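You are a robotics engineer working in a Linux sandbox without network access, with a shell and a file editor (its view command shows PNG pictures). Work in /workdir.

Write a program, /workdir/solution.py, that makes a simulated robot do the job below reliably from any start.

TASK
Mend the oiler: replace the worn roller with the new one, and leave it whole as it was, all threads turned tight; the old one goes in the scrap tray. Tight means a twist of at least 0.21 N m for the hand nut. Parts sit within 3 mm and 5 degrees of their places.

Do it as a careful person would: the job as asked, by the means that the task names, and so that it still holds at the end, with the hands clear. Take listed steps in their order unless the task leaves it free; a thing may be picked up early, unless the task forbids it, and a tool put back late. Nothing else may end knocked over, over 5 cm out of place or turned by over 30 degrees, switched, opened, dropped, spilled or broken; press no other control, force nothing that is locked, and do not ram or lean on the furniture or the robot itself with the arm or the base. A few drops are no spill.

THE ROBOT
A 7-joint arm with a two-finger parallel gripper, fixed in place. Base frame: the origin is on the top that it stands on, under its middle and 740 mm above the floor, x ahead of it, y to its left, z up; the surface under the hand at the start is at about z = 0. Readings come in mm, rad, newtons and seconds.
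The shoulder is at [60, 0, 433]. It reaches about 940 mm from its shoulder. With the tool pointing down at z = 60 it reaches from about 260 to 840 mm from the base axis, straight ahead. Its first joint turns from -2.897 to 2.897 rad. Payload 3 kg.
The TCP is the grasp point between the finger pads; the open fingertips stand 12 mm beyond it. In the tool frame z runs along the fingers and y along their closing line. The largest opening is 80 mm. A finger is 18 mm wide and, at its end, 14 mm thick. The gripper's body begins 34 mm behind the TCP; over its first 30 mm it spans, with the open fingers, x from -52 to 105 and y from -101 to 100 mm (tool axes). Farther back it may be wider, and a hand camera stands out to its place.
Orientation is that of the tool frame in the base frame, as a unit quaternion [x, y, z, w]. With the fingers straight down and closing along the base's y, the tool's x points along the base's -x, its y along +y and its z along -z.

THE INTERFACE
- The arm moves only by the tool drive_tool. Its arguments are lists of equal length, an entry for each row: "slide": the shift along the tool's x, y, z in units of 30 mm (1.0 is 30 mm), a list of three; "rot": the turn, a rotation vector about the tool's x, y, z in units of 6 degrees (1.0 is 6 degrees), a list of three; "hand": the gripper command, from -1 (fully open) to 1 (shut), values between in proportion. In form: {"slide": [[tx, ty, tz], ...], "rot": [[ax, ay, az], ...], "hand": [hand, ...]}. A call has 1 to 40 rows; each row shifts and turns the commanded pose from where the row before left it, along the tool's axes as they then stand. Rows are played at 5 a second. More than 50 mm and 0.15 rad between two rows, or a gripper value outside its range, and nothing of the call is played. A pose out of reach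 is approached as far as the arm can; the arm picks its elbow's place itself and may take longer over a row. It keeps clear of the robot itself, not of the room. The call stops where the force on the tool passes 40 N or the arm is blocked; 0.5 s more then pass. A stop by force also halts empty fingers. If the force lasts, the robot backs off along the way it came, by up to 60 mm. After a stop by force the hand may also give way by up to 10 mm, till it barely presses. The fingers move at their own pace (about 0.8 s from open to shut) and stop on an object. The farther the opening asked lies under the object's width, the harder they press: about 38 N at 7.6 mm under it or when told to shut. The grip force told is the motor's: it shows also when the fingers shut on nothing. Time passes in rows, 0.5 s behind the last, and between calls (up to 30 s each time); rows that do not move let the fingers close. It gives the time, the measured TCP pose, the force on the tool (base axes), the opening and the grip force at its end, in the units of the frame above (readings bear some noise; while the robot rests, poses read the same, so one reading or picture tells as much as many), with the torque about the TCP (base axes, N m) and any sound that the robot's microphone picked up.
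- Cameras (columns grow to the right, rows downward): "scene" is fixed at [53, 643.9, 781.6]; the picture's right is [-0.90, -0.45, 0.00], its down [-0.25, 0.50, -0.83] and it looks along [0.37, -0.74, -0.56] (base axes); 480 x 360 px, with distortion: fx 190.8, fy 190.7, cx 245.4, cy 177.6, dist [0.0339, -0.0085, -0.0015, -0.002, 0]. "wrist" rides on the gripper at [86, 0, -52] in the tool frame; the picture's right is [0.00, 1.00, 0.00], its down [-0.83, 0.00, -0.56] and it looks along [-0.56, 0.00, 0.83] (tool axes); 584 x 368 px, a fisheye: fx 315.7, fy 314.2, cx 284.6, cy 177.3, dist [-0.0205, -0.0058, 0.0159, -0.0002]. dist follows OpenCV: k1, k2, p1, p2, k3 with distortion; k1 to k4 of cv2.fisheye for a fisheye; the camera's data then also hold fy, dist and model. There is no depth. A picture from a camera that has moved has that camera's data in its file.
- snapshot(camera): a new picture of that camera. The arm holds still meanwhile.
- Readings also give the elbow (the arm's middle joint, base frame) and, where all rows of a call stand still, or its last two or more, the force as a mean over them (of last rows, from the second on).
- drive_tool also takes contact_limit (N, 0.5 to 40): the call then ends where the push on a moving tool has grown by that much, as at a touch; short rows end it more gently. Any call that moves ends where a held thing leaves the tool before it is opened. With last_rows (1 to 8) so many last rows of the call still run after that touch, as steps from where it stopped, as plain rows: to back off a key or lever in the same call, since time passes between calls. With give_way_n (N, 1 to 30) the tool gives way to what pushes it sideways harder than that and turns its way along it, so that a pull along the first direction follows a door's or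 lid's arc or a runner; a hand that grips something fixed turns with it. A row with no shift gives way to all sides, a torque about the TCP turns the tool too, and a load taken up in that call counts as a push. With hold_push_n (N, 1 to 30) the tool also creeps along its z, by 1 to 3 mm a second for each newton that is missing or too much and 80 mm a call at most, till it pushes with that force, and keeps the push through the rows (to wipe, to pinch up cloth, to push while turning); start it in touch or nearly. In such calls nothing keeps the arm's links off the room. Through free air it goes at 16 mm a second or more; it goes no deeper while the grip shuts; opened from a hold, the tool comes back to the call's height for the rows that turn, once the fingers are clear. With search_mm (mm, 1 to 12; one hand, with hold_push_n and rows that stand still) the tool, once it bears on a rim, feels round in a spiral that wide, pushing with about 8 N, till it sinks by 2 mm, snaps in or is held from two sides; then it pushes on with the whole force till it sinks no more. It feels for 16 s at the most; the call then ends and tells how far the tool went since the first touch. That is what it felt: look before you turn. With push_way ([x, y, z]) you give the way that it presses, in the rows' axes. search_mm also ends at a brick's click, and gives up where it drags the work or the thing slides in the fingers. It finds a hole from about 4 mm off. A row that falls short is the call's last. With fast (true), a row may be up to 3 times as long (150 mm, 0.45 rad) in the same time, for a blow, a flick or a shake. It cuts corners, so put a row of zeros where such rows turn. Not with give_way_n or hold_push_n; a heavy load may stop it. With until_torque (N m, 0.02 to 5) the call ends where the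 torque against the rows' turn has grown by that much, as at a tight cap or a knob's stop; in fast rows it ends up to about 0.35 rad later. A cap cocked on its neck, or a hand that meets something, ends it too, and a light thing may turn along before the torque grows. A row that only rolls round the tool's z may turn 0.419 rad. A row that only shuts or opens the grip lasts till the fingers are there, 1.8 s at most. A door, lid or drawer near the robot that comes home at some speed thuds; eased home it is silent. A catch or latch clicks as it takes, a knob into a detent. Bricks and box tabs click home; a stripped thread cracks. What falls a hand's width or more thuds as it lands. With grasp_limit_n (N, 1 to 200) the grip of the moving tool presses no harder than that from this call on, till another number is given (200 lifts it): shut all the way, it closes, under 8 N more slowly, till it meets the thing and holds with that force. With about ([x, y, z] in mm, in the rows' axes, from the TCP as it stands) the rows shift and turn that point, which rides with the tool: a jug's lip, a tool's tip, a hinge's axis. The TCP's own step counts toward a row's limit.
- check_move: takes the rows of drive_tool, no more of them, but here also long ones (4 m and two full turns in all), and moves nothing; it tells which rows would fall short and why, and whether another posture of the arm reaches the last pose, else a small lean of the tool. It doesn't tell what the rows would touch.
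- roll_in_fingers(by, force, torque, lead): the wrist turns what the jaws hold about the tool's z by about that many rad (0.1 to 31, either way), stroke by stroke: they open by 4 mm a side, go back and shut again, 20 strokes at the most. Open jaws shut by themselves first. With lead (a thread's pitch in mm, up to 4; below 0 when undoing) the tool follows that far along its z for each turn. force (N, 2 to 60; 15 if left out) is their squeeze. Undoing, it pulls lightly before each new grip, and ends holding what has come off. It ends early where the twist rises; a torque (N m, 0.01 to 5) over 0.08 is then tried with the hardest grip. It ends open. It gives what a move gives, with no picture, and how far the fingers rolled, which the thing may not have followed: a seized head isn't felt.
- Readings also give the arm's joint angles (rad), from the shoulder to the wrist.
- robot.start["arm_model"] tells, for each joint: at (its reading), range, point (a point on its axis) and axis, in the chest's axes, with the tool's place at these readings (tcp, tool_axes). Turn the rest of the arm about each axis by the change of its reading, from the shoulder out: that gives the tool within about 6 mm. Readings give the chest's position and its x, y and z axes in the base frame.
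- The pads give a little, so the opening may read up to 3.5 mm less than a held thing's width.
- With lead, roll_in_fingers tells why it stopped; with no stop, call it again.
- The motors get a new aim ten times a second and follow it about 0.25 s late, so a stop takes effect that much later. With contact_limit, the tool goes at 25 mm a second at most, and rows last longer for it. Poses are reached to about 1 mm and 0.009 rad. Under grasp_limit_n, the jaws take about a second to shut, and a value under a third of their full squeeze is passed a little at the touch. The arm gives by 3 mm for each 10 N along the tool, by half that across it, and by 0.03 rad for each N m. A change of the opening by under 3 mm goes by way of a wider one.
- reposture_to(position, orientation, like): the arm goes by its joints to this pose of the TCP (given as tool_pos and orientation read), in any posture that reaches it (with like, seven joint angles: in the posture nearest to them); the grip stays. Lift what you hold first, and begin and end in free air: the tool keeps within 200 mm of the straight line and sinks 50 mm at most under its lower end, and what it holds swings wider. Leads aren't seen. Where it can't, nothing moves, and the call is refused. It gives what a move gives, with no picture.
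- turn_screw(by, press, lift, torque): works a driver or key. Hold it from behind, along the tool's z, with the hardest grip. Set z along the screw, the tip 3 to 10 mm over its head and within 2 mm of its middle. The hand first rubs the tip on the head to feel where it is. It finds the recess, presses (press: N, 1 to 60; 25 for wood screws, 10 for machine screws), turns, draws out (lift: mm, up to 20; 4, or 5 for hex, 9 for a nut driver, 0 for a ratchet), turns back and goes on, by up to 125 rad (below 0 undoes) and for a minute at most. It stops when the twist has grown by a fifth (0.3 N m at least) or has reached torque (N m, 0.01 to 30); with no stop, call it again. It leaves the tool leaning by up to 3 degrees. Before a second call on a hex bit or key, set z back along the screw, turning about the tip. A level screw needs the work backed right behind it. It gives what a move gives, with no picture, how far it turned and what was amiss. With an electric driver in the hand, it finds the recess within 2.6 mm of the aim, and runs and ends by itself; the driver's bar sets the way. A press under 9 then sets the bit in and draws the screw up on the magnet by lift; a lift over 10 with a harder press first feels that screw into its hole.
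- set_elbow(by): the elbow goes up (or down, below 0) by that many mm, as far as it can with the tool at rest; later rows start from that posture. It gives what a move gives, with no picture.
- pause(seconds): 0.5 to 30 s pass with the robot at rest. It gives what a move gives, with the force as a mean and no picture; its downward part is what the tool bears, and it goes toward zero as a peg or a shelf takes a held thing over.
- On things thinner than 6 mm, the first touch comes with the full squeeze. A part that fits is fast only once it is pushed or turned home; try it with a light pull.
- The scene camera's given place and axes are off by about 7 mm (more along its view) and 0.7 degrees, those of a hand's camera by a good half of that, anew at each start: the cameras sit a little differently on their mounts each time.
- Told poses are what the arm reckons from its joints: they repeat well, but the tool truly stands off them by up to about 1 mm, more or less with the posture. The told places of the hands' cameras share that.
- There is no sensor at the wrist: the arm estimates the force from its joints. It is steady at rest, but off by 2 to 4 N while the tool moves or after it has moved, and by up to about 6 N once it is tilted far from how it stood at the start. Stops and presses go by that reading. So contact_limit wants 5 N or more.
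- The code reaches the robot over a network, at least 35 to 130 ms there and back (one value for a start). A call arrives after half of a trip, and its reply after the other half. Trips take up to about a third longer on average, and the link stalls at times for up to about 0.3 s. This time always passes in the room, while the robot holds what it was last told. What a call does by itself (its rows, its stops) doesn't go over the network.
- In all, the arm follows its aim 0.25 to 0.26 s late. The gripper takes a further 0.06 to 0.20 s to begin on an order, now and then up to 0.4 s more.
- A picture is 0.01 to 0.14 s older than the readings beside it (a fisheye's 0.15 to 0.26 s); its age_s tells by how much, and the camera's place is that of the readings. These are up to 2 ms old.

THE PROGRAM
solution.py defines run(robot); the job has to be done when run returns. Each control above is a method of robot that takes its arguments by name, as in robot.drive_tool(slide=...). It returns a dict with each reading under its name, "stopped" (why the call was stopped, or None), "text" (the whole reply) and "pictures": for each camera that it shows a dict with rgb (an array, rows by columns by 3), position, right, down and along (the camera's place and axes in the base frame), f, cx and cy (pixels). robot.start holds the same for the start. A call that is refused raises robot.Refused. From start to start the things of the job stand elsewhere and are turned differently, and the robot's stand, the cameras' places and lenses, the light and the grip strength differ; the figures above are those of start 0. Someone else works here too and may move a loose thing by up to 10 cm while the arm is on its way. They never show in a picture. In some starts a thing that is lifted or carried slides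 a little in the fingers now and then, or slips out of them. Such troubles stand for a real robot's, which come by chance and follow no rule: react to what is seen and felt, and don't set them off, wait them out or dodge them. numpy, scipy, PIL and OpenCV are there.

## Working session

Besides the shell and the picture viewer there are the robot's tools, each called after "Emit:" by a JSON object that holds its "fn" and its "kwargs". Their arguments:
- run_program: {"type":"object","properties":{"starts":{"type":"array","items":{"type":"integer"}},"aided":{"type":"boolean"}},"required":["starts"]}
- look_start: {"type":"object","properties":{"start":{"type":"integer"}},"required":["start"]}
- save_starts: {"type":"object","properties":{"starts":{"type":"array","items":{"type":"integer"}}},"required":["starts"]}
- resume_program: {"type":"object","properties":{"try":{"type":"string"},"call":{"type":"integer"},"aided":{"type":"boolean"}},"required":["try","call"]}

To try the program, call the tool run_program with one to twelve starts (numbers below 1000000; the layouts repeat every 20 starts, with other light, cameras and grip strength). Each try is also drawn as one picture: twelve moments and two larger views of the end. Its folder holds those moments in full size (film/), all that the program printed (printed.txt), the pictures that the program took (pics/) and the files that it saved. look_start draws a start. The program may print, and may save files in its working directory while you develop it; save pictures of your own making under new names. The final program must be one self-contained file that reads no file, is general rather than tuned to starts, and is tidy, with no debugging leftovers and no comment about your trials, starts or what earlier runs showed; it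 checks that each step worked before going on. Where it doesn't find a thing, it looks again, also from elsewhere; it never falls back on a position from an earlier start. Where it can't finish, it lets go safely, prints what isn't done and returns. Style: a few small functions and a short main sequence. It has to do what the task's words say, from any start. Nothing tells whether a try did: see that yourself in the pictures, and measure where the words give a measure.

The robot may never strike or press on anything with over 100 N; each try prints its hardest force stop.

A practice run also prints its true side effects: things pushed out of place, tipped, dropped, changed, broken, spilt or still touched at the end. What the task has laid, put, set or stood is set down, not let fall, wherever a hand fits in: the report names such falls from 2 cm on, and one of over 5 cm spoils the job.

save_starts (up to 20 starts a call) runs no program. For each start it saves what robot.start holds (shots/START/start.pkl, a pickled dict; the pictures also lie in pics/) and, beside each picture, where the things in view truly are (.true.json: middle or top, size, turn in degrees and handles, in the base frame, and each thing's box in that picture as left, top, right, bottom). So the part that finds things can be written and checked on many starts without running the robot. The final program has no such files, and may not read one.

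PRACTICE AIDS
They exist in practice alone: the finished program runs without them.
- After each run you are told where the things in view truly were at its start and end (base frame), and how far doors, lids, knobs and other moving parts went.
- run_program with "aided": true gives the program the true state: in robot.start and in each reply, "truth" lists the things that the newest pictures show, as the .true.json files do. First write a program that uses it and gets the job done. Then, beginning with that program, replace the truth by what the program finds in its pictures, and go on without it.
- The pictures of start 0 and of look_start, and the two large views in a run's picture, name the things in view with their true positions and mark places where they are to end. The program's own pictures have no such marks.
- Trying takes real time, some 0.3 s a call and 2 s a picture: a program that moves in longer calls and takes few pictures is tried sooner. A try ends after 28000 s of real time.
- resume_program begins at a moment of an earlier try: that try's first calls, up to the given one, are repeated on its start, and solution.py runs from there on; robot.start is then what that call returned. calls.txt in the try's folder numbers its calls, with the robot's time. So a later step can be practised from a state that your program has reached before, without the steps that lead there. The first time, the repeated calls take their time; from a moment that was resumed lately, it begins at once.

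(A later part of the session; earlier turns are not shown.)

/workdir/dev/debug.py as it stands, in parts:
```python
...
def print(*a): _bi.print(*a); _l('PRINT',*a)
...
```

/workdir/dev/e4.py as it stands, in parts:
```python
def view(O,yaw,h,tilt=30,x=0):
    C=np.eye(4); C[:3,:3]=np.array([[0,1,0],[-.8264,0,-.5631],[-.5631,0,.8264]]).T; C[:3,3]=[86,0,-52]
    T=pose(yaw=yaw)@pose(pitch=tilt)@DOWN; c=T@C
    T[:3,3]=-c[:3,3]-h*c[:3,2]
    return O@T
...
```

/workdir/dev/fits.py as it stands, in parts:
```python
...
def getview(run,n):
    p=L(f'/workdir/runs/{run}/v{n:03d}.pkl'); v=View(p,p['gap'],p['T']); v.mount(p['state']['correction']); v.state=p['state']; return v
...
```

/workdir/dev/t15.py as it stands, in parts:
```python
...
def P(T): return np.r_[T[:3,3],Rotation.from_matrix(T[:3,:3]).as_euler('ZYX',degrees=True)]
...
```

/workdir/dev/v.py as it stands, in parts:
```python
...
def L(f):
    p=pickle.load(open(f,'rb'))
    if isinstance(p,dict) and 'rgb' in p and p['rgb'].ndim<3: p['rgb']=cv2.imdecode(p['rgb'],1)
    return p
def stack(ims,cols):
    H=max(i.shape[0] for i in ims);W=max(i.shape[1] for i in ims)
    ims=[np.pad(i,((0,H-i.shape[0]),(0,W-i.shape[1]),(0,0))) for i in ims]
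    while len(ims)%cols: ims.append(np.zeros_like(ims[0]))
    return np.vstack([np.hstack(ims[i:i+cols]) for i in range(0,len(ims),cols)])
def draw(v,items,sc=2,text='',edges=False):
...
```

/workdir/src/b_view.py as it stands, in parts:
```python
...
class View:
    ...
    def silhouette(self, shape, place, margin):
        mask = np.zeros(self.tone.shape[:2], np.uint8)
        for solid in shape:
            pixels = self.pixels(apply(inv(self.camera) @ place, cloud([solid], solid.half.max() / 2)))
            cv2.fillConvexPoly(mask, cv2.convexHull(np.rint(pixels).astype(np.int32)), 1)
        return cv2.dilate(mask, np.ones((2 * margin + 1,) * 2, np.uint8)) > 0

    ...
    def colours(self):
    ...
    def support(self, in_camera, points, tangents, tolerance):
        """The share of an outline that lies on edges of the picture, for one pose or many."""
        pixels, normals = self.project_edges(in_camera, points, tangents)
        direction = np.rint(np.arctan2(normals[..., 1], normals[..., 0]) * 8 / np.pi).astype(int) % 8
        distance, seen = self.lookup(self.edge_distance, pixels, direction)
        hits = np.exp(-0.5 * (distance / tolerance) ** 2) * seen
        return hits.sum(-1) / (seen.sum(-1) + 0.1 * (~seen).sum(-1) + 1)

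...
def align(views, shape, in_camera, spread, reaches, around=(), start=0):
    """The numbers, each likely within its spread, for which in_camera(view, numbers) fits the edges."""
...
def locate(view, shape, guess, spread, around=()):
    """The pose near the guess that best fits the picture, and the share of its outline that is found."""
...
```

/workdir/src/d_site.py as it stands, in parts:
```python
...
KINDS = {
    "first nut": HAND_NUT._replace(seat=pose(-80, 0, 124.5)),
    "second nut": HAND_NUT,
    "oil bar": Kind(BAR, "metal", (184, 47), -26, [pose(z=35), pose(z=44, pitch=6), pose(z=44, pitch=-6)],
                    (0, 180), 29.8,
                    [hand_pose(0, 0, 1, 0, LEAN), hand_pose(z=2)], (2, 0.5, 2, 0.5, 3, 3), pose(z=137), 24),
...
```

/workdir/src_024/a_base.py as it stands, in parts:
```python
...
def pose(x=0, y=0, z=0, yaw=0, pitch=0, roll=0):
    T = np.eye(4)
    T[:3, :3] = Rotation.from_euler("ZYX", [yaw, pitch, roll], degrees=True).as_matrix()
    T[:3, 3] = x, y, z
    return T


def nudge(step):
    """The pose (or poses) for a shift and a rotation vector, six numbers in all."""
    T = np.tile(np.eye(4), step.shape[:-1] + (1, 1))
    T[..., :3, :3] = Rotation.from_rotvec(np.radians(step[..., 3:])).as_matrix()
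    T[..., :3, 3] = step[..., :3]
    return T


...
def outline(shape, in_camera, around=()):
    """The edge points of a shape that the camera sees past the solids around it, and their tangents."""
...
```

Emit:
{"fn": "resume_program", "kwargs": {"try": "026_start72", "call": 90, "aided": true}}

```text
start 72: the program ran to its end; ended at 174 s after 17 calls; force stops 0; side effects: oil nut0 is still touched; picture: runs/027_start72/film.png
truly, at the start (base frame, mm): new roller middle [400.0, 272.0, 21.0], turned -147.0 degrees; pressure roller middle [534.0, 244.0, 79.0], turned 45.0 degrees; oil bar middle [534.0, 244.0, 126.0], turned 45.0 degrees; hand nut middle [477.0, 187.0, 122.0], turned 45.0 degrees; hand nut middle [590.0, 301.0, 122.0], turned 45.0 degrees; worn roller middle [534.0, 244.0, 37.0], turned 45.0 degrees; scrap tray top [665.0, 502.0, 4.0], turned 42.0 degrees; leaflet middle [331.0, 525.0, 133.0], turned 37.0 degrees
truly, at the end (base frame, mm): new roller middle [400.0, 272.0, 21.0], turned -147.0 degrees; pressure roller middle [534.0, 244.0, 79.0], turned 45.0 degrees; oil bar middle [534.0, 244.0, 126.0], turned 45.0 degrees; hand nut middle [477.0, 188.0, 133.0], turned 109.0 degrees; hand nut middle [590.0, 301.0, 122.0], turned 45.0 degrees; worn roller middle [534.0, 244.0, 37.0], turned 45.0 degrees; pawl middle [742.0, 63.0, 14.0], turned 46.0 degrees; leaflet middle [331.0, 525.0, 133.0], turned 37.0 degrees; scrap tray middle [665.0, 502.0, 18.0], turned 42.0 degrees
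grip [477.2, 188.1, 135.9] [-1.1, -1.0, 1.3] [-0.01, -0.1, 0.05] 26.8 None
lift False [477.3, 188.0, 135.9] [0.3, -0.3, 0.9] [-0.05, 0.0, 0.02] 26.8 stopped in row 4: the force on the tool changed by as much as was asked; the commanded pose now lies on the row's line, as far along as the tool got
back [477.4, 188.0, 135.9] [0.2, -0.3, 1.0] [-0.05, 0.0, 0.02] 26.8 None
grip [477.4, 188.0, 135.8] [0.1, -0.3, 1.1] [-0.03, -0.03, 0.04] 27.0 None
lift True [477.5, 187.7, 139.3] [0.0, -0.4, -0.6] [0.07, -0.15, 0.09] 27.0 None
back [477.5, 187.6, 136.5] [-0.3, -0.9, 0.4] [0.12, -0.22, 0.11] 27.0 None
grip [477.5, 187.6, 136.5] [-0.2, -0.7, 0.7] [0.09, -0.23, 0.11] 26.8 None
lift True [477.1, 187.9, 139.7] [0.0, -0.7, -0.8] [-0.04, -0.17, 0.07] 26.8 None
back [477.3, 187.8, 136.5] [-0.9, -0.7, 1.2] [-0.07, -0.21, 0.11] 26.8 None
spin light [477.7, 187.8, 136.4] [-2.6, 0.6, 3.7] [-0.3, -0.32, 0.04] 27.0 None
spin hard [477.7, 187.9, 136.4] [0.0, -0.4, 1.2] [-0.12, -0.06, 0.07] 26.8 None
lift True [477.1, 187.9, 140.3] [0.4, -0.9, 0.2] [0.02, -0.09, 0.04] 26.8 None
END real 225 cpu 1
```

```bash
cd /workdir/dev && cat fits.py; cat t15.py; cat rel2.py | head -60; for r in 74 76 78 66 69 65 64; do echo == $r; grep -n "DROP\|PRINT\|SEATED N\|POSTURE" ../runs/026_start$r/log.txt | cut -c1-190| tail -n +3 | head -22; done
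```

```text
# fits.py run scale cols pic pic ...   (draws the fits made in those pictures)
from v import *
SH={'ROLLER':ROLLER,'BAR':BAR,'NUT':NUT,'TRAY':TRAY}
def getview(run,n):
    p=L(f'/workdir/runs/{run}/v{n:03d}.pkl'); v=View(p,p['gap'],p['T']); v.mount(p['state']['correction']); v.state=p['state']; return v
def asm(v): return sum((shifted(KINDS[n].shape,KINDS[n].seat[:3,3]) for n in v.state['seated']),FRAME)
if __name__=='__main__':
    sc,cols=float(sys.argv[1]),int(sys.argv[2]); ims=[]
    for a in sys.argv[3:]:
        run,ns=a.split(':'); F=L(f'/workdir/runs/{run}/fits.pkl')
        for n in map(int,ns.split(',')):
            v=getview(run,n); it={f[1]:f for f in F if f[0]==n}
            ims.append(draw(v,[(SH.get(k) or asm(v),f[3]) for k,f in it.items()],sc,f'{run}:{n} '+' '.join(f'{f[4]:.2f}' for f in it.values())))
    cv2.imwrite('/workdir/pics/a.png',stack(ims,cols))
from rel2 import *
def P(T): return np.r_[T[:3,3],Rotation.from_matrix(T[:3,:3]).as_euler('ZYX',degrees=True)]
def H(T): return np.r_[T[:3,3],Rotation.from_matrix(T[:3,:3]*[-1,1,-1]).as_euler("ZXY",degrees=True)]
class A:
    opening=80; aim=pose(400,0,200)
    def unwind(s): pass
    def can_reach(s,g): return -205<polar(g)[0][3]<115 and FOLDED+3<stretch(g)<STRETCHED-3
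def mk(run):
    site,vs=survey_views(run); site.carve(vs); site.held=None; site.arm=A(); return site
if __name__=='__main__':
  for run in ('016_start7','016_start18','016_start12'):
    site=mk(run)
    print('--- tumbles',run)
    for name,post in (('first nut',KINDS['first nut'].postures[1]),('first nut',KINDS['first nut'].postures[3]),('pressure roller',pose(z=19.7,roll=-89))):
        site.seated=[n for n in site.seated if n!=name]
        T=site.oiler@pose(80,-130,0,40)@post
        for i in range(7):
            site.loose[name]=T; t=time.time()
            c=choose_grip(site,name,seat_for,5)
            if c is None: print('none'); break
            site.loose.pop(name)
            ih=inv(c[1])@c[0]; low=lowered(name,ih); pl=place_on_bench(site,name,ih); T2=pl@low@ih
            print(name,'at',P(inv(site.oiler)@T)[:2],'tilt',round(tilt(T)),'grip',H(inv(footing(T))@c[1])[3:],'seat',seat_for(site,name,ih) is not None,'low',H(low)[3:],'-> tilt',round(tilt(T2)),round(time.time()-t,1))
            if tilt(T)<15: break
            tl=tilt(T2)
            if name=='first nut': T=footing(T2)@(KINDS[name].postures[0] if tl<40 else KINDS[name].postures[1] if tl>115 else pose(z=13.2)@pose(yaw=bearing(inv(footing(T2))[:3,:3]@T2[:3,2]))@pose(pitch=90))
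            else: T=footing(T2)@(KINDS[name].postures[0] if tl<30 else pose(z=19.7,roll=69))
        site.loose.pop(name,None)
  for run in ('016_start17','016_start0','016_start18','016_start2','016_start6','016_start10','016_start11','016_start12','016_start15','016_start16','016_start19'):
    site=mk(run); site.seated=[]; t=time.time(); o=grips_with_room(site,'new roller',5); c=choose_grip(site,'new roller',seat_for,5)
    print(run,P(inv(site.oiler)@site.loose['new roller']),len(o),None if c is None else (H(inv(c[0])@c[1]),seat_for(site,'new roller',inv(c[1])@c[0]) is not None),round(time.time()-t,1))
from fits import *
class S(Site):
    def __init__(s): s.relief=np.full((CELLS,CELLS),LEVELS[0],np.float32); s.votes=np.zeros((CELLS,CELLS)); s.barred=[]
def show(site,run,h):
    im=cv2.applyColorMap(np.uint8(np.clip(h,0,290)/290*255),cv2.COLORMAP_JET).transpose(1,0,2)[::-1].copy()
    im=cv2.resize(im,None,fx=2,fy=2,interpolation=cv2.INTER_NEAREST); org=site.oiler[:2,3]-CELL*CELLS/2
    def px(p): return int((p[0]-org[0])/CELL*2),int(CELLS*2-(p[1]-org[1])/CELL*2)
    for f in sorted(glob.glob(f'/workdir/runs/{run}/v*.pkl'))[:9]:
        for t in L(f)['truth'] or []:
            if t.get('centre') and t.get('size'):
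                T=pose(*t['centre'],t.get('yaw') or 0); s=np.array(t['size'])/2
                P=apply(T,np.array([[-1,-1,0],[1,-1,0],[1,1,0],[-1,1,0]])*s)
                cv2.polylines(im,[np.array([px(p) for p in P])],True,(255,255,255),1)
    cv2.putText(im,run,(5,20),0,.6,(255,255,255),2)
    return im
def survey_views(run):
    log=open(f'/workdir/runs/{run}/log.txt').read(); pre=log[:log.index('== calibrate')]; import re
    ns=[int(x) for x in re.findall(r'PIC (\d+)',pre)]; first=int(re.findall(r'PIC (\d+)',pre[:pre.rindex('locate oiler')])[-1])+1
    st=getview(run,ns[-1]+1).state; site=S(); site.oiler,site.seated,site.loose=st['oiler'],["worn roller", "pressure roller", "oil bar", "first nut", "second nut"],{k:T for k,T in st['loose'].items()}
    vs=[getview(run,n) for n in ns if n>=first]
    for v in vs: v.mount(st['correction'])
    return site,vs
if __name__=='__main__':
    ims=[]
    for run in sys.argv[1:]:
        site,vs=survey_views(run); t=time.time(); site.carve(vs); print(time.time()-t)
        ims.append(show(site,run,site.heights(0)))
        if run=='015_start0':
            vs=[getview(run,n) for n in range(19,26)]; site.seated,site.loose=vs[0].state['seated'],vs[0].state['loose']; site.carve(vs)
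            ims.append(show(site,run,site.heights(0)))
    cv2.imwrite('/workdir/pics/a.png',stack(ims,4))
== 74
94:DROP ('first nut', 'lay_aside') [-85.1   11.92 151.66 159.61   0.23   0.19] [364.0, 206.1, 156.5] gap 0.0
97:PRINT The first nut: the arm was stopped on its way.
106:   SEATED None
111:   POSTURE first nut [ 377.59  317.11   12.78   60.34   87.7  -108.08] 0.68 truth [([380.0, 317.0, 14.0], -99.0, 90), ([530.0, 195.0, 122.0], 0.0, 0)]
114:   POSTURE first nut [377.48 315.81  13.16  78.17  86.98 -92.96] 0.81 truth [([380.0, 317.0, 14.0], -99.0, 90), ([530.0, 195.0, 122.0], 0.0, 0)]
192:DROP ('oil bar', 'lay_aside') [  4.43 -18.34 176.79  -0.02  -0.23   0.  ] [453.1, 175.5, 177.4] gap 31.4
195:PRINT The oil bar: the arm was stopped on its way.
223:DROP ('pressure roller', 'lay_aside') [-20.95  31.73 163.21  -0.14  -0.3   -0.56] [423.3, 225.9, 169.3] gap 0.0
226:PRINT The pressure roller: the arm was stopped on its way.
232:   POSTURE pressure roller [392.19 264.14  20.09 -11.5    1.26  65.12] 0.88 truth [([393.0, 265.0, 20.0], -12.0, 115)]
235:   POSTURE pressure roller [392.86 264.15  18.56 -11.84  -0.    65.25] 0.76 truth [([393.0, 265.0, 20.0], -12.0, 115)]
250:DROP ('worn roller', 'scrap') [ 13.42   9.56 163.23   7.46   0.38  -0.3 ] [429.2, 199.0, 169.1] gap 0.0
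252:PRINT The worn roller: the arm was stopped on its way.
258:   POSTURE scrap tray [721.95 283.93  -0.28  -2.99  -0.05  -0.02] 0.67 truth [(None, -3.0, None), ([725.0, 285.0, 18.0], -3.0, 0)]
261:   POSTURE scrap tray [725.29 284.34  -0.98  -2.91  -0.06   0.23] 0.73 truth [(None, -3.0, None), ([725.0, 285.0, 18.0], -3.0, 0)]
267:   SEATED None
278:   POSTURE worn roller [-25.35 530.88  20.84 156.24  -0.16   0.1 ] 0.23 truth [([450.0, 195.0, 62.0], 0.0, 29)]
285:   POSTURE worn roller [1105.27  443.45   19.05   88.7     0.79  -71.36] 0.35 truth [([450.0, 195.0, 62.0], 0.0, 29)]
288:   POSTURE worn roller [474.99 742.13  23.99  -0.37  -0.79 -69.72] 0.39 truth [([450.0, 195.0, 62.0], 0.0, 29)]
289:   POSTURE worn roller [334.48 733.51  19.56 145.64   2.58  69.32] 0.11 truth [([450.0, 195.0, 62.0], 0.0, 29)]
292:   POSTURE worn roller [ 55.73 596.36  20.94  89.03  -0.01  -0.02] 0.08 truth [([450.0, 195.0, 62.0], 0.0, 29)]
304:PRINT The worn roller: the worn roller was not found.
== 76
94:DROP ('first nut', 'lay_aside') [-79.25  -0.55 151.37 164.2   -0.42  -0.68] [265.5, 398.5, 156.2] gap 0.0
97:PRINT The first nut: the arm was stopped on its way.
106:   SEATED None
109:   POSTURE first nut [ 343.58  405.53   13.23 -119.06   86.57  -81.31] 0.62 truth [([344.0, 405.0, 14.0], -125.0, 90), ([378.0, 513.0, 122.0], 45.0, 0)]
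112:   POSTURE first nut [342.65 405.89  13.56  67.38  87.05 101.24] 0.75 truth [([344.0, 405.0, 14.0], -125.0, 90), ([378.0, 513.0, 122.0], 45.0, 0)]
190:DROP ('oil bar', 'lay_aside') [ 10.19 -15.17 176.96  -0.06  -0.01   0.05] [339.7, 452.1, 177.2] gap 31.3
193:PRINT The oil bar: the arm was stopped on its way.
248:   POSTURE worn roller [-59.72 441.41  19.81  45.01   0.22   0.07] 0.87 truth [([-61.0, 442.0, 21.0], 45.0, 0)]
251:   POSTURE worn roller [-59.94 441.3   19.79  45.13   0.11   0.22] 0.87 truth [([-61.0, 442.0, 21.0], 45.0, 0)]
292:DROP ('new roller', 'fit') [  0.07   0.2  162.7   -0.12  -0.13  -0.16] [297.1, 431.0, 168.9] gap 0.0
296:PRINT The new roller: the arm was stopped on its way.
305:   SEATED None
310:   POSTURE new roller [335.4  459.9   21.44  44.62   0.18   0.01] 0.58 truth [([322.0, 456.0, 62.0], -135.0, 29)]
313:   POSTURE new roller [330.49 463.89  19.62  41.78  -0.64 -85.55] 0.4 truth [([322.0, 456.0, 62.0], -135.0, 29)]
331:   POSTURE new roller [504.07 148.75  20.05  85.2   -8.11 -64.34] 0.12 truth [([322.0, 456.0, 62.0], -135.0, 29)]
336:   POSTURE new roller [293.8  457.76  19.55  32.25   1.12 -76.25] 0.47 truth [([322.0, 456.0, 62.0], -135.0, 29)]
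339:   POSTURE new roller [332.15 442.16  20.32  44.85   0.91  76.09] 0.65 truth [([322.0, 456.0, 62.0], -135.0, 29)]
342:   POSTURE new roller [332.34 451.73  21.15  48.46   0.05   0.05] 0.36 truth [([322.0, 456.0, 62.0], -135.0, 29)]
344:PRINT The new roller: the hand cannot get at it.
353:   SEATED None
356:   POSTURE new roller [515.25 140.68  27.68  53.71  -5.53  73.19] 0.48 truth [([322.0, 456.0, 62.0], -135.0, 29)]
359:   POSTURE new roller [460.09 373.7   20.95  46.06   0.05   0.02] 0.54 truth [([322.0, 456.0, 62.0], -135.0, 29)]
== 78
194:DROP ('pressure roller', 'lay_aside') [ -0.21   0.03 145.96   0.03  -0.1   -0.25] [488.4, -212.3, 152.0] gap 0.0
197:PRINT The pressure roller: the arm was stopped on its way.
240:DROP ('worn roller', 'scrap') [ -0.06   0.71 146.36  -0.07  -0.04  -0.26] [468.4, -191.3, 151.4] gap 0.0
242:PRINT The worn roller: the arm was stopped on its way.
248:   POSTURE scrap tray [ 750.43 -346.18    0.16  -48.15   -0.17    0.01] 0.72 truth [(None, -48.0, None), ([750.0, -346.0, 18.0], -48.0, 0)]
251:   POSTURE scrap tray [ 749.76 -346.53    0.05  -47.9    -0.2     0.02] 0.75 truth [(None, -48.0, None), ([750.0, -346.0, 18.0], -48.0, 0)]
257:   SEATED None
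274:   POSTURE worn roller [782.5  272.83  20.93  86.09  -0.01  -0.04] 0.03 truth [([491.0, -217.0, 107.0], -45.0, 7)]
279:   POSTURE worn roller [ 96.25 295.    20.95  44.92  -0.01  -0.01] 0.19 truth [([491.0, -217.0, 107.0], -45.0, 7)]
293:PRINT The worn roller: the worn roller was not found.
299:   POSTURE scrap tray [ 749.51 -345.62   -0.41  -48.1    -0.17   -0.17] 0.71 truth [(None, -48.0, None), ([750.0, -346.0, 18.0], -48.0, 0)]
302:   POSTURE scrap tray [ 750.75 -346.96    0.18  -48.08   -0.14    0.01] 0.74 truth [(None, -48.0, None), ([750.0, -346.0, 18.0], -48.0, 0)]
308:   SEATED None
325:   POSTURE worn roller [466.6  328.72  18.94  40.52  -1.88 -83.55] 0.48 truth [([491.0, -217.0, 107.0], -45.0, 7)]
330:   POSTURE worn roller [ 94.74 293.36  20.64  44.62  -0.1   -0.09] 0.19 truth [([491.0, -217.0, 107.0], -45.0, 7)]
344:PRINT The worn roller: the worn roller was not found.
350:   POSTURE scrap tray [ 749.87 -346.21   -0.48  -48.14   -0.18   -0.12] 0.74 truth [(None, -48.0, None), ([750.0, -346.0, 18.0], -48.0, 0)]
353:   POSTURE scrap tray [ 751.1  -346.76    0.04  -48.06   -0.22    0.13] 0.75 truth [(None, -48.0, None), ([750.0, -346.0, 18.0], -48.0, 0)]
359:   SEATED None
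368:   POSTURE worn roller [439.56 341.97  18.6   13.61   6.72  71.48] 0.3 truth [([491.0, -217.0, 107.0], -45.0, 7)]
381:   POSTURE worn roller [ 273.54 -130.47   20.81   58.52    0.09    0.05] 0.42 truth [([491.0, -217.0, 107.0], -45.0, 7)]
382:   POSTURE worn roller [101.53 300.63  20.19  45.62   1.06  64.45] 0.24 truth [([491.0, -217.0, 107.0], -45.0, 7)]
== 66
92:DROP ('first nut', 'lay_aside') [-73.67 -21.61 151.47 153.07  -0.     0.25] [426.2, 223.0, 156.5] gap 0.0
95:PRINT The first nut: the arm was stopped on its way.
104:   SEATED None
111:   POSTURE first nut [690.06 391.47  13.29  64.78  88.9  -83.13] 0.62 truth [([1090.0, 696.0, -726.0], 76.0, 90), ([580.0, 245.0, 122.0], 0.0, 0)]
114:   POSTURE first nut [690.86 388.97  12.84 112.43  84.25 100.03] 0.46 truth [([1090.0, 696.0, -726.0], 76.0, 90), ([580.0, 245.0, 122.0], 0.0, 0)]
192:DROP ('oil bar', 'lay_aside') [  1.97 -19.14 177.75  -0.54  -0.22   0.37] [502.2, 225.2, 178.7] gap 31.1
195:PRINT The oil bar: the arm was stopped on its way.
215:PRINT The oil bar: something lies in the way.
295:DROP ('new roller', 'fit') [  0.08   0.42 149.6   -0.08   0.03   0.  ] [466.9, 244.8, 156.8] gap 0.0
299:PRINT The new roller: the arm was stopped on its way.
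335:DROP ('pressure roller', 'fit') [  2.37 -12.04 162.98   7.27   0.01   0.33] [499.2, 232.0, 169.6] gap 0.0
339:PRINT The pressure roller: the arm was stopped on its way.
348:   SEATED None
382:PRINT The pressure roller: the pressure roller was not found.
391:   SEATED None
423:PRINT The pressure roller: the pressure roller was not found.
432:   SEATED None
464:PRINT The pressure roller: the pressure roller was not found.
473:   SEATED None
505:PRINT The pressure roller: the pressure roller was not found.
514:   SEATED None
546:PRINT The pressure roller: the pressure roller was not found.
== 69
174:DROP ('oil bar', 'lay_aside') [ -0.21   0.14 176.8    0.57  -0.24  -0.1 ] [245.3, 400.2, 177.7] gap 0.0
177:PRINT The oil bar: the arm was stopped on its way.
221:DROP ('pressure roller', 'lay_aside') [-15.35 -26.08 211.01  -0.06  -0.04   0.29] [271.7, 380.5, 217.0] gap 0.0
224:PRINT The pressure roller: the arm was stopped on its way.
230:   POSTURE pressure roller [396.07 317.72  18.59 104.97  -0.52 -95.27] 0.88 truth [([395.0, 317.0, 20.0], -75.0, 98)]
233:   POSTURE pressure roller [396.8  318.14  16.93 105.33  -1.23  83.  ] 0.87 truth [([395.0, 317.0, 20.0], -75.0, 98)]
274:DROP ('new roller', 'fit') [  0.33   0.17 162.34  -0.13  -0.24   0.18] [245.4, 365.4, 168.8] gap 0.0
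278:PRINT The new roller: the arm was stopped on its way.
318:   POSTURE pressure roller [396.25 317.75  18.66 104.72  -0.12  84.25] 0.88 truth [([395.0, 317.0, 20.0], -75.0, 98)]
321:   POSTURE pressure roller [395.97 317.41  18.44 105.03  -0.46  83.58] 0.86 truth [([395.0, 317.0, 20.0], -75.0, 98)]
323:PRINT The pressure roller: the hand cannot get at it.
329:   POSTURE pressure roller [395.8  317.59  18.62 104.75  -0.17 -95.53] 0.87 truth [([395.0, 317.0, 20.0], -75.0, 98)]
332:   POSTURE pressure roller [395.83 317.66  18.93 104.6    0.23  84.31] 0.86 truth [([395.0, 317.0, 20.0], -75.0, 98)]
354:   POSTURE pressure roller [395.67 317.13  19.52 104.55   0.21  77.32] 0.89 truth [([395.0, 317.0, 20.0], -75.0, 98)]
357:   POSTURE pressure roller [396.37 317.65  18.08 105.27  -0.57  83.63] 0.91 truth [([395.0, 317.0, 20.0], -75.0, 98)]
377:PRINT The pressure roller: something lies in the way.
388:PRINT The pressure roller: something lies in the way.
399:PRINT The pressure roller: something lies in the way.
410:PRINT The pressure roller: something lies in the way.
425:PRINT The pressure roller: something lies in the way.
438:PRINT The pressure roller: something lies in the way.
444:PRINT The pressure roller: the arm was stopped on its way.
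== 65
178:DROP ('oil bar', 'lay_aside') [ 43.92 -23.55 177.    -0.19  -0.18   0.28] [505.5, -263.7, 177.6] gap 0.0
181:PRINT The oil bar: the arm was stopped on its way.
187:   POSTURE oil bar [ 455.78 -323.35   42.91  -43.89   -6.45   -9.97] 0.39 truth [([454.0, -317.0, 20.0], -45.0, 100)]
190:   POSTURE oil bar [ 449.48 -319.34   44.49  -45.75    2.18  -12.94] 0.49 truth [([454.0, -317.0, 20.0], -45.0, 100)]
193:   POSTURE oil bar [ 462.87 -318.67   40.38  -39.05    9.68    4.57] 0.49 truth [([454.0, -317.0, 20.0], -45.0, 100)]
196:   POSTURE oil bar [ 468.39 -317.72   41.41  -40.83    7.1     3.44] 0.36 truth [([454.0, -317.0, 20.0], -45.0, 100)]
197:   POSTURE oil bar [382.03  83.37  40.14  88.44  10.32   3.77] 0.35 truth [([454.0, -317.0, 20.0], -45.0, 100)]
200:   POSTURE oil bar [377.27  91.52  43.62  87.1   11.33  -6.54] 0.49 truth [([454.0, -317.0, 20.0], -45.0, 100)]
209:   POSTURE oil bar [379.51  68.87  35.3   90.21  -0.01   0.14] 0.27 truth [([454.0, -317.0, 20.0], -45.0, 100)]
212:   POSTURE oil bar [ 479.26 -345.96   45.03  -45.26    7.53    2.27] 0.47 truth [([454.0, -317.0, 20.0], -45.0, 100)]
217:   POSTURE oil bar [391.76  92.82  40.56  86.61   5.55   0.83] 0.39 truth [([454.0, -317.0, 20.0], -45.0, 100)]
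227:PRINT The oil bar: the oil bar was not found.
233:   POSTURE oil bar [ 447.12 -313.87   42.37  -46.43    6.86  -11.19] 0.41 truth [([454.0, -317.0, 20.0], -45.0, 100)]
236:   POSTURE oil bar [ 448.65 -318.19   43.49  -42.91   -7.34  -13.98] 0.48 truth [([454.0, -317.0, 20.0], -45.0, 100)]
239:   POSTURE oil bar [ 462.87 -318.44   41.23  -39.07   10.33    3.91] 0.5 truth [([454.0, -317.0, 20.0], -45.0, 100)]
242:   POSTURE oil bar [ 467.24 -319.4    34.96  -42.81    0.01    0.07] 0.31 truth [([454.0, -317.0, 20.0], -45.0, 100)]
243:   POSTURE oil bar [381.88  83.85  39.28  88.43  10.34   3.59] 0.34 truth [([454.0, -317.0, 20.0], -45.0, 100)]
246:   POSTURE oil bar [375.61  91.43  46.48  88.58   9.62  -4.91] 0.52 truth [([454.0, -317.0, 20.0], -45.0, 100)]
249:   POSTURE oil bar [384.24  95.64  34.49  90.17   0.08  -0.  ] 0.3 truth [([454.0, -317.0, 20.0], -45.0, 100)]
271:PRINT The pressure roller: something lies in the way.
282:PRINT The pressure roller: something lies in the way.
306:PRINT The worn roller: the arm was stopped on its way.
== 64
174:DROP ('oil bar', 'lay_aside') [ -0.02   0.59 177.27   0.04  -0.22   0.24] [500.0, 245.3, 177.4] gap 0.0
177:PRINT The oil bar: the arm was stopped on its way.
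346:DROP ('oil bar', 'fit') [  0.3    0.11 176.68   0.19   0.31   0.03] [500.2, 245.1, 178.2] gap 0.0
350:PRINT The oil bar: the arm was stopped on its way.
386:DROP ('second nut', 'screw_on') [ 86.76 -17.58 151.42   0.13  -0.13  -0.21] [585.6, 227.0, 157.3] gap 0.0
390:PRINT The second nut: the arm was stopped on its way.
399:   SEATED None
431:PRINT The second nut: the second nut was not found.
440:   SEATED None
451:   POSTURE second nut [687.36 326.47  13.23 -28.21  85.8  -88.52] 0.4 truth [([259.0, 346.0, 8.0], 72.0, 0), ([679.0, -1180.0, -726.0], 94.0, 90)]
471:PRINT The second nut: the second nut was not found.
480:   SEATED None
512:PRINT The second nut: the second nut was not found.
521:   SEATED None
553:PRINT The second nut: the second nut was not found.
562:   SEATED None
594:PRINT The second nut: the second nut was not found.
603:   SEATED None
616:   POSTURE second nut [ 860.19  277.48   13.51 -152.04   85.22  -94.81] 0.7 truth [([259.0, 346.0, 8.0], 72.0, 0), ([679.0, -1180.0, -726.0], 94.0, 90)]
619:   POSTURE second nut [853.   274.83  13.3    4.76  88.77  95.76] 0.52 truth [([259.0, 346.0, 8.0], 72.0, 0), ([679.0, -1180.0, -726.0], 94.0, 90)]
657:PRINT The second nut: the second nut was not found.
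678:   POSTURE second nut [692.95 388.29  10.58  83.54   0.04  -0.13] 0.65 truth [([259.0, 346.0, 8.0], 72.0, 0), ([679.0, -1180.0, -726.0], 94.0, 90)]
```

```bash
cd /workdir/dev && python3 fits.py 0.75 4 026_start74:22,23 026_start76:29,30 026_start67:28,29 026_start78:20,21 026_start66:30,31 026_start81:20,21
```

```text
(no output)
```

View /workdir/pics/a.png

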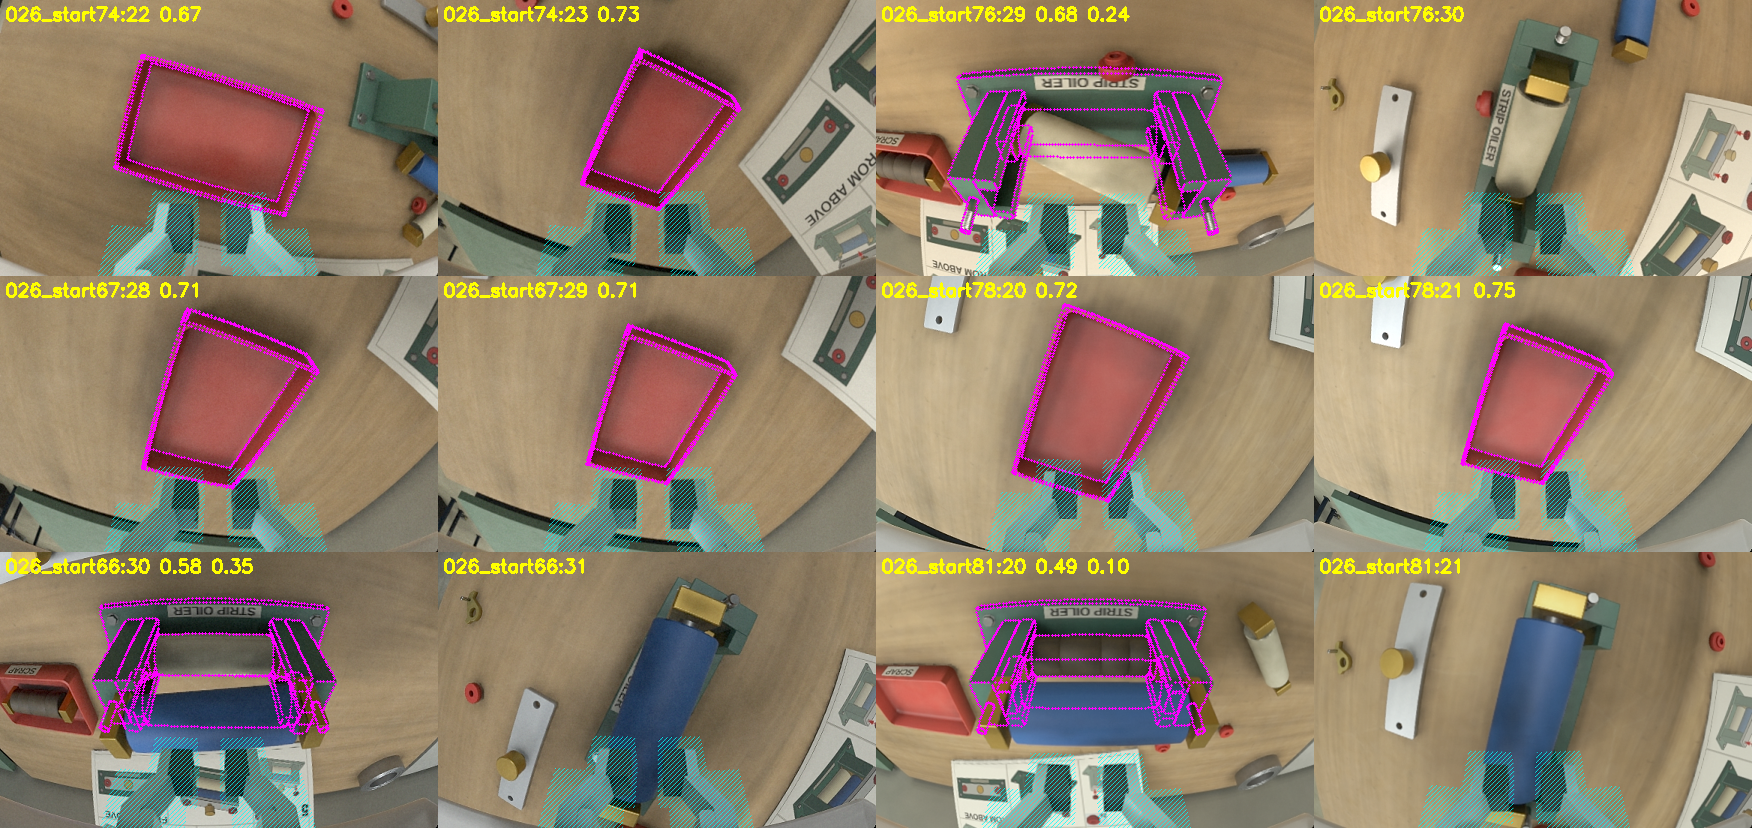

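```bash
cd /workdir/dev && python3 fits.py 0.75 4 026_start74:25,26 026_start76:31,32 026_start67:31,32 026_start78:23,24 026_start66:32,33 026_start81:22,23
```

```text
(no output)
```

View /workdir/pics/a.png

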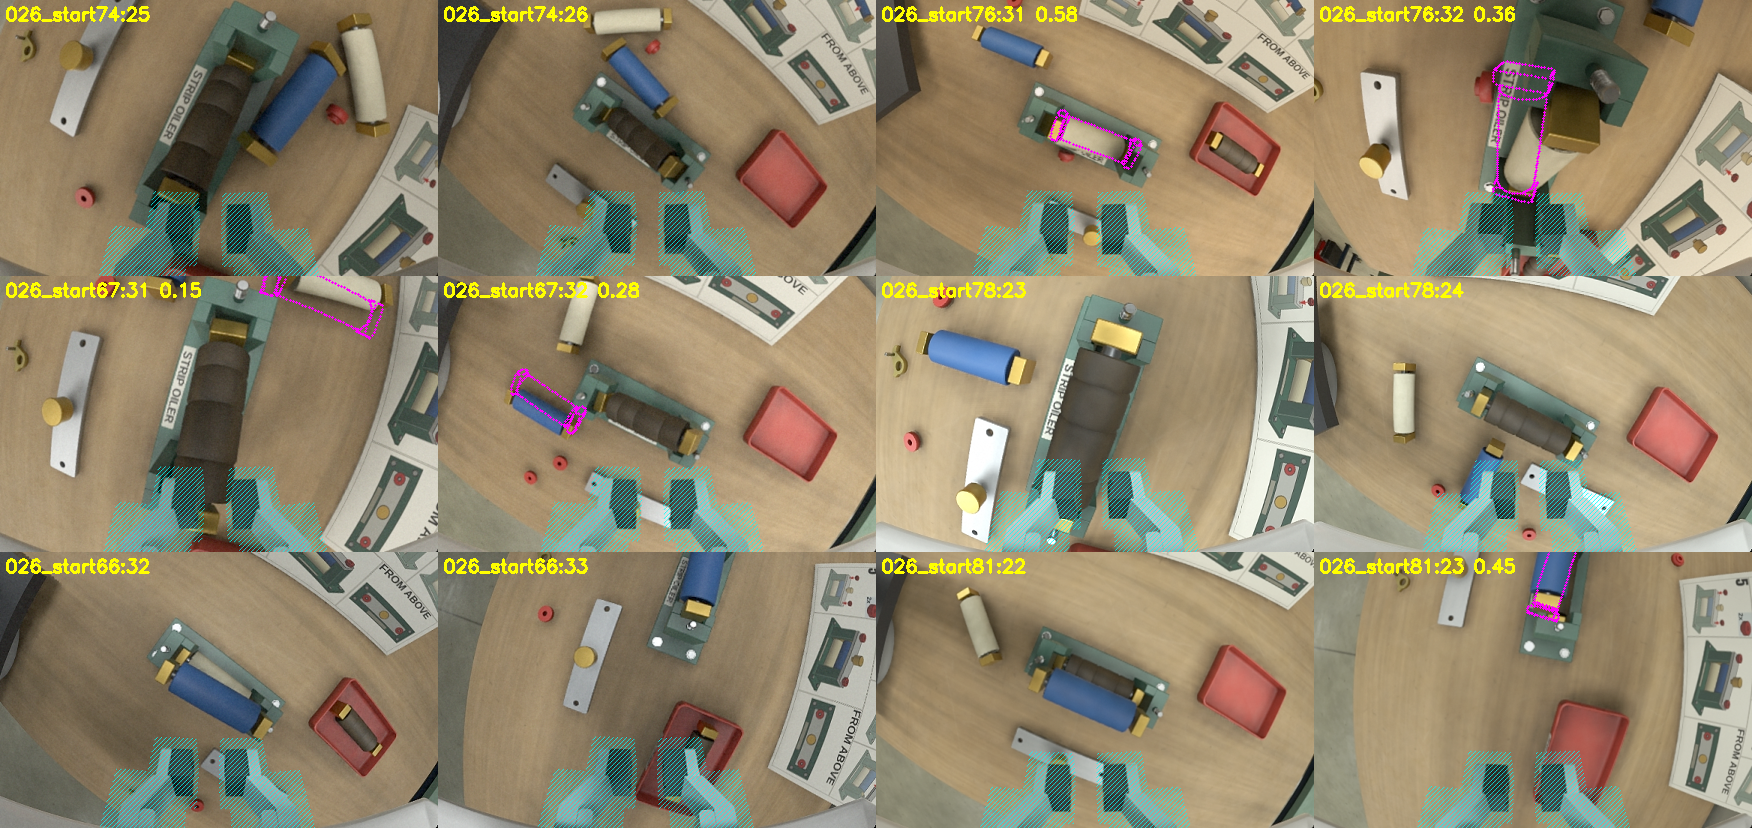

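```bash
cd /workdir/dev && cat v.py | head -40; cat > t31.py <<'EOF'
from t15 import *
CASES=[('026_start74',(26,24,25),'worn roller'),('026_start76',(31,29,30),'new roller'),('026_start67',(32,30,31),'worn roller'),('026_start78',(24,22,23),'worn roller'),('026_start66',(32,30,31),'pressure roller'),('026_start81',(22,20,21),'pressure roller')]
def agreement(view,kind,T):
    inside=view.silhouette(kind.shape[:1],T,0)&~view.blind
    C=inv(view.camera)@T
    return view.support(C,*outline(kind.shape,C),2),(view.colours[kind.colour]&inside).sum()/(inside.sum()+1)
ims=[]
for run,ns,name in CASES:
    vs=[getview(run,n) for n in ns]; kind=KINDS[name]; oiler=vs[0].state['oiler']; t=time.time()
    tr=[x for x in L(f'/workdir/runs/{run}/v{ns[0]:03d}.pkl')['truth'] if x['name']==name][0]
    fits=[]
    for z,p in product((55,85,115),(0,20,-20)):
        T,q=locate(vs[0],kind.shape,oiler@pose(z=z,pitch=p),(6,8,12,8,8,5))
        T=T@nudge(align(vs[:2],kind.shape,lambda v,s:inv(v.camera)@T@nudge(s),np.array((4,4,6,8,5,3.)),(10,6,4,3,2)))
        fits.append((T,np.array([agreement(v,kind,T) for v in vs])))
    fits.sort(key=lambda f:-f[1][:2].prod(1).sum())
    print(run,name,'truth',(inv(oiler)@np.r_[tr['centre'],1])[:3].round(1),tr['tilt'],round(time.time()-t,1))
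    for T,a in fits[:4]: print('   ',P(inv(oiler)@T).round(1),a.ravel().round(2))
    ims+=[draw(v,[(kind.shape,fits[0][0])],0.75,run) for v in vs[:2]]
cv2.imwrite('/workdir/pics/a.png',stack(ims,4))
EOF
python3 t31.py
```

```text
import sys,pickle,glob,time
for f in('a_base','b_view','c_arm','d_site','e_job'): exec(open(f'/workdir/src/{f}.py').read())
np.set_printoptions(suppress=True,precision=2,linewidth=200)
def L(f):
    p=pickle.load(open(f,'rb'))
    if isinstance(p,dict) and 'rgb' in p and p['rgb'].ndim<3: p['rgb']=cv2.imdecode(p['rgb'],1)
    return p
def stack(ims,cols):
    H=max(i.shape[0] for i in ims);W=max(i.shape[1] for i in ims)
    ims=[np.pad(i,((0,H-i.shape[0]),(0,W-i.shape[1]),(0,0))) for i in ims]
    while len(ims)%cols: ims.append(np.zeros_like(ims[0]))
    return np.vstack([np.hstack(ims[i:i+cols]) for i in range(0,len(ims),cols)])
def draw(v,items,sc=2,text='',edges=False):
    im=(255*(v.lens['rgb'][...,::-1]/255.)**.75).astype(np.uint8)
    if edges: im[v.edge_distance.min(2)==0]=(0,255,0)
    im[v.blind&(np.indices(v.blind.shape).sum(0)%6==0)]=(255,255,0)
    im=cv2.resize(im,None,fx=sc,fy=sc,interpolation=cv2.INTER_CUBIC)
    for shape,T in items:
        C=inv(v.camera)@T; P,_=outline(shape,C)
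        for x,y in (v.pixels(apply(C,P))+.5)*sc-.5:
            if abs(x)+abs(y)<1e4: cv2.circle(im,(int(round(x)),int(round(y))),1,(255,0,255),-1)
    cv2.putText(im,text,(5,20),0,.6,(0,255,255),2)
    return im
026_start74 worn roller truth [ 0.7  0.9 62.2] 29 4.3
    [  0.1   0.4  61.6   0.6 -28.5   1.2] [0.7  0.86 0.72 0.95 0.75 0.93]
    [  0.1   0.4  61.6   0.6 -28.5   1.3] [0.69 0.86 0.72 0.95 0.76 0.93]
    [-3.1  2.9 73.7 -7.5  7.7 -6.7] [0.67 0.78 0.21 0.59 0.31 0.77]
    [ 0.9  0.5 82.   0.1  0.4 -5.4] [0.65 0.73 0.26 0.55 0.49 0.76]
026_start76 new roller truth [ 0.7  0.7 62.3] 29 3.6
    [ 0.4  0.1 61.3  0.3 28.7  0.9] [0.68 0.76 0.71 0.91 0.84 0.73]
    [-2.2 -1.7 64.4 -2.2 27.5  0.8] [0.52 0.76 0.49 0.89 0.48 0.7 ]
    [-5.6  0.3 67.8  1.9  9.8 -4.1] [0.65 0.71 0.23 0.72 0.4  0.64]
    [-0.7 -0.5 79.5  0.1 -1.4 -7.7] [0.6  0.69 0.28 0.58 0.36 0.62]
026_start67 worn roller truth [ 5.7  8.6 99.5] 25 3.9
    [  5.9   8.2  99.8   7.  -24.7  -0.3] [0.81 0.9  0.78 0.97 0.83 0.96]
    [  5.9   8.2  99.8   7.  -24.7  -0.3] [0.82 0.9  0.78 0.97 0.83 0.96]
    [  5.9   8.2  99.8   7.  -24.7  -0.4] [0.81 0.9  0.78 0.97 0.84 0.96]
    [  5.9   8.2  99.8   7.  -24.7  -0.3] [0.82 0.9  0.78 0.97 0.83 0.96]
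026_start78 worn roller truth [  0.4  -2.  107.2] 7 4.1
    [  0.9  -1.  107.5   1.1   6.1   6.7] [0.83 0.91 0.71 0.83 0.66 0.96]
    [  0.9  -1.  107.5   1.1   6.2   6.8] [0.83 0.92 0.7  0.83 0.65 0.96]
    [  0.9  -1.  107.5   1.1   6.1   6.8] [0.83 0.92 0.7  0.83 0.65 0.96]
    [  0.9  -1.  107.5   1.1   6.2   6.8] [0.83 0.92 0.7  0.83 0.65 0.96]
026_start66 pressure roller truth [  1.   -9.5 122.8] 0 4.4
    [  2.   -9.9 122.4   7.1   0.4   1.9] [0.79 0.92 0.85 0.93 0.78 0.96]
    [  2.   -9.9 122.4   7.1   0.4   1.9] [0.79 0.92 0.84 0.93 0.78 0.96]
    [  3.9  -9.7 125.2   9.2 -16.9  -0.7] [0.73 0.9  0.24 0.83 0.38 0.93]
    [  7.9 -10.4 114.2   8.6 -17.9  -9.8] [0.64 0.92 0.11 0.71 0.25 0.95]
026_start81 pressure roller truth [ -5.5 -19.5 123.1] 0 3.8
    [ -5.3 -18.9 122.7  -0.1  -0.    0.3] [0.75 0.91 0.83 0.95 0.71 0.97]
    [ -5.3 -18.9 122.7  -0.    0.    0.2] [0.75 0.9  0.83 0.95 0.71 0.97]
    [ -3.1 -18.9 125.8   2.3 -14.9  -1.4] [0.67 0.9  0.16 0.83 0.42 0.94]
    [ 0.6  1.7 91.2 -0.8 13.6 -4.1] [0.5  0.33 0.12 0.8  0.1  0.68]
```

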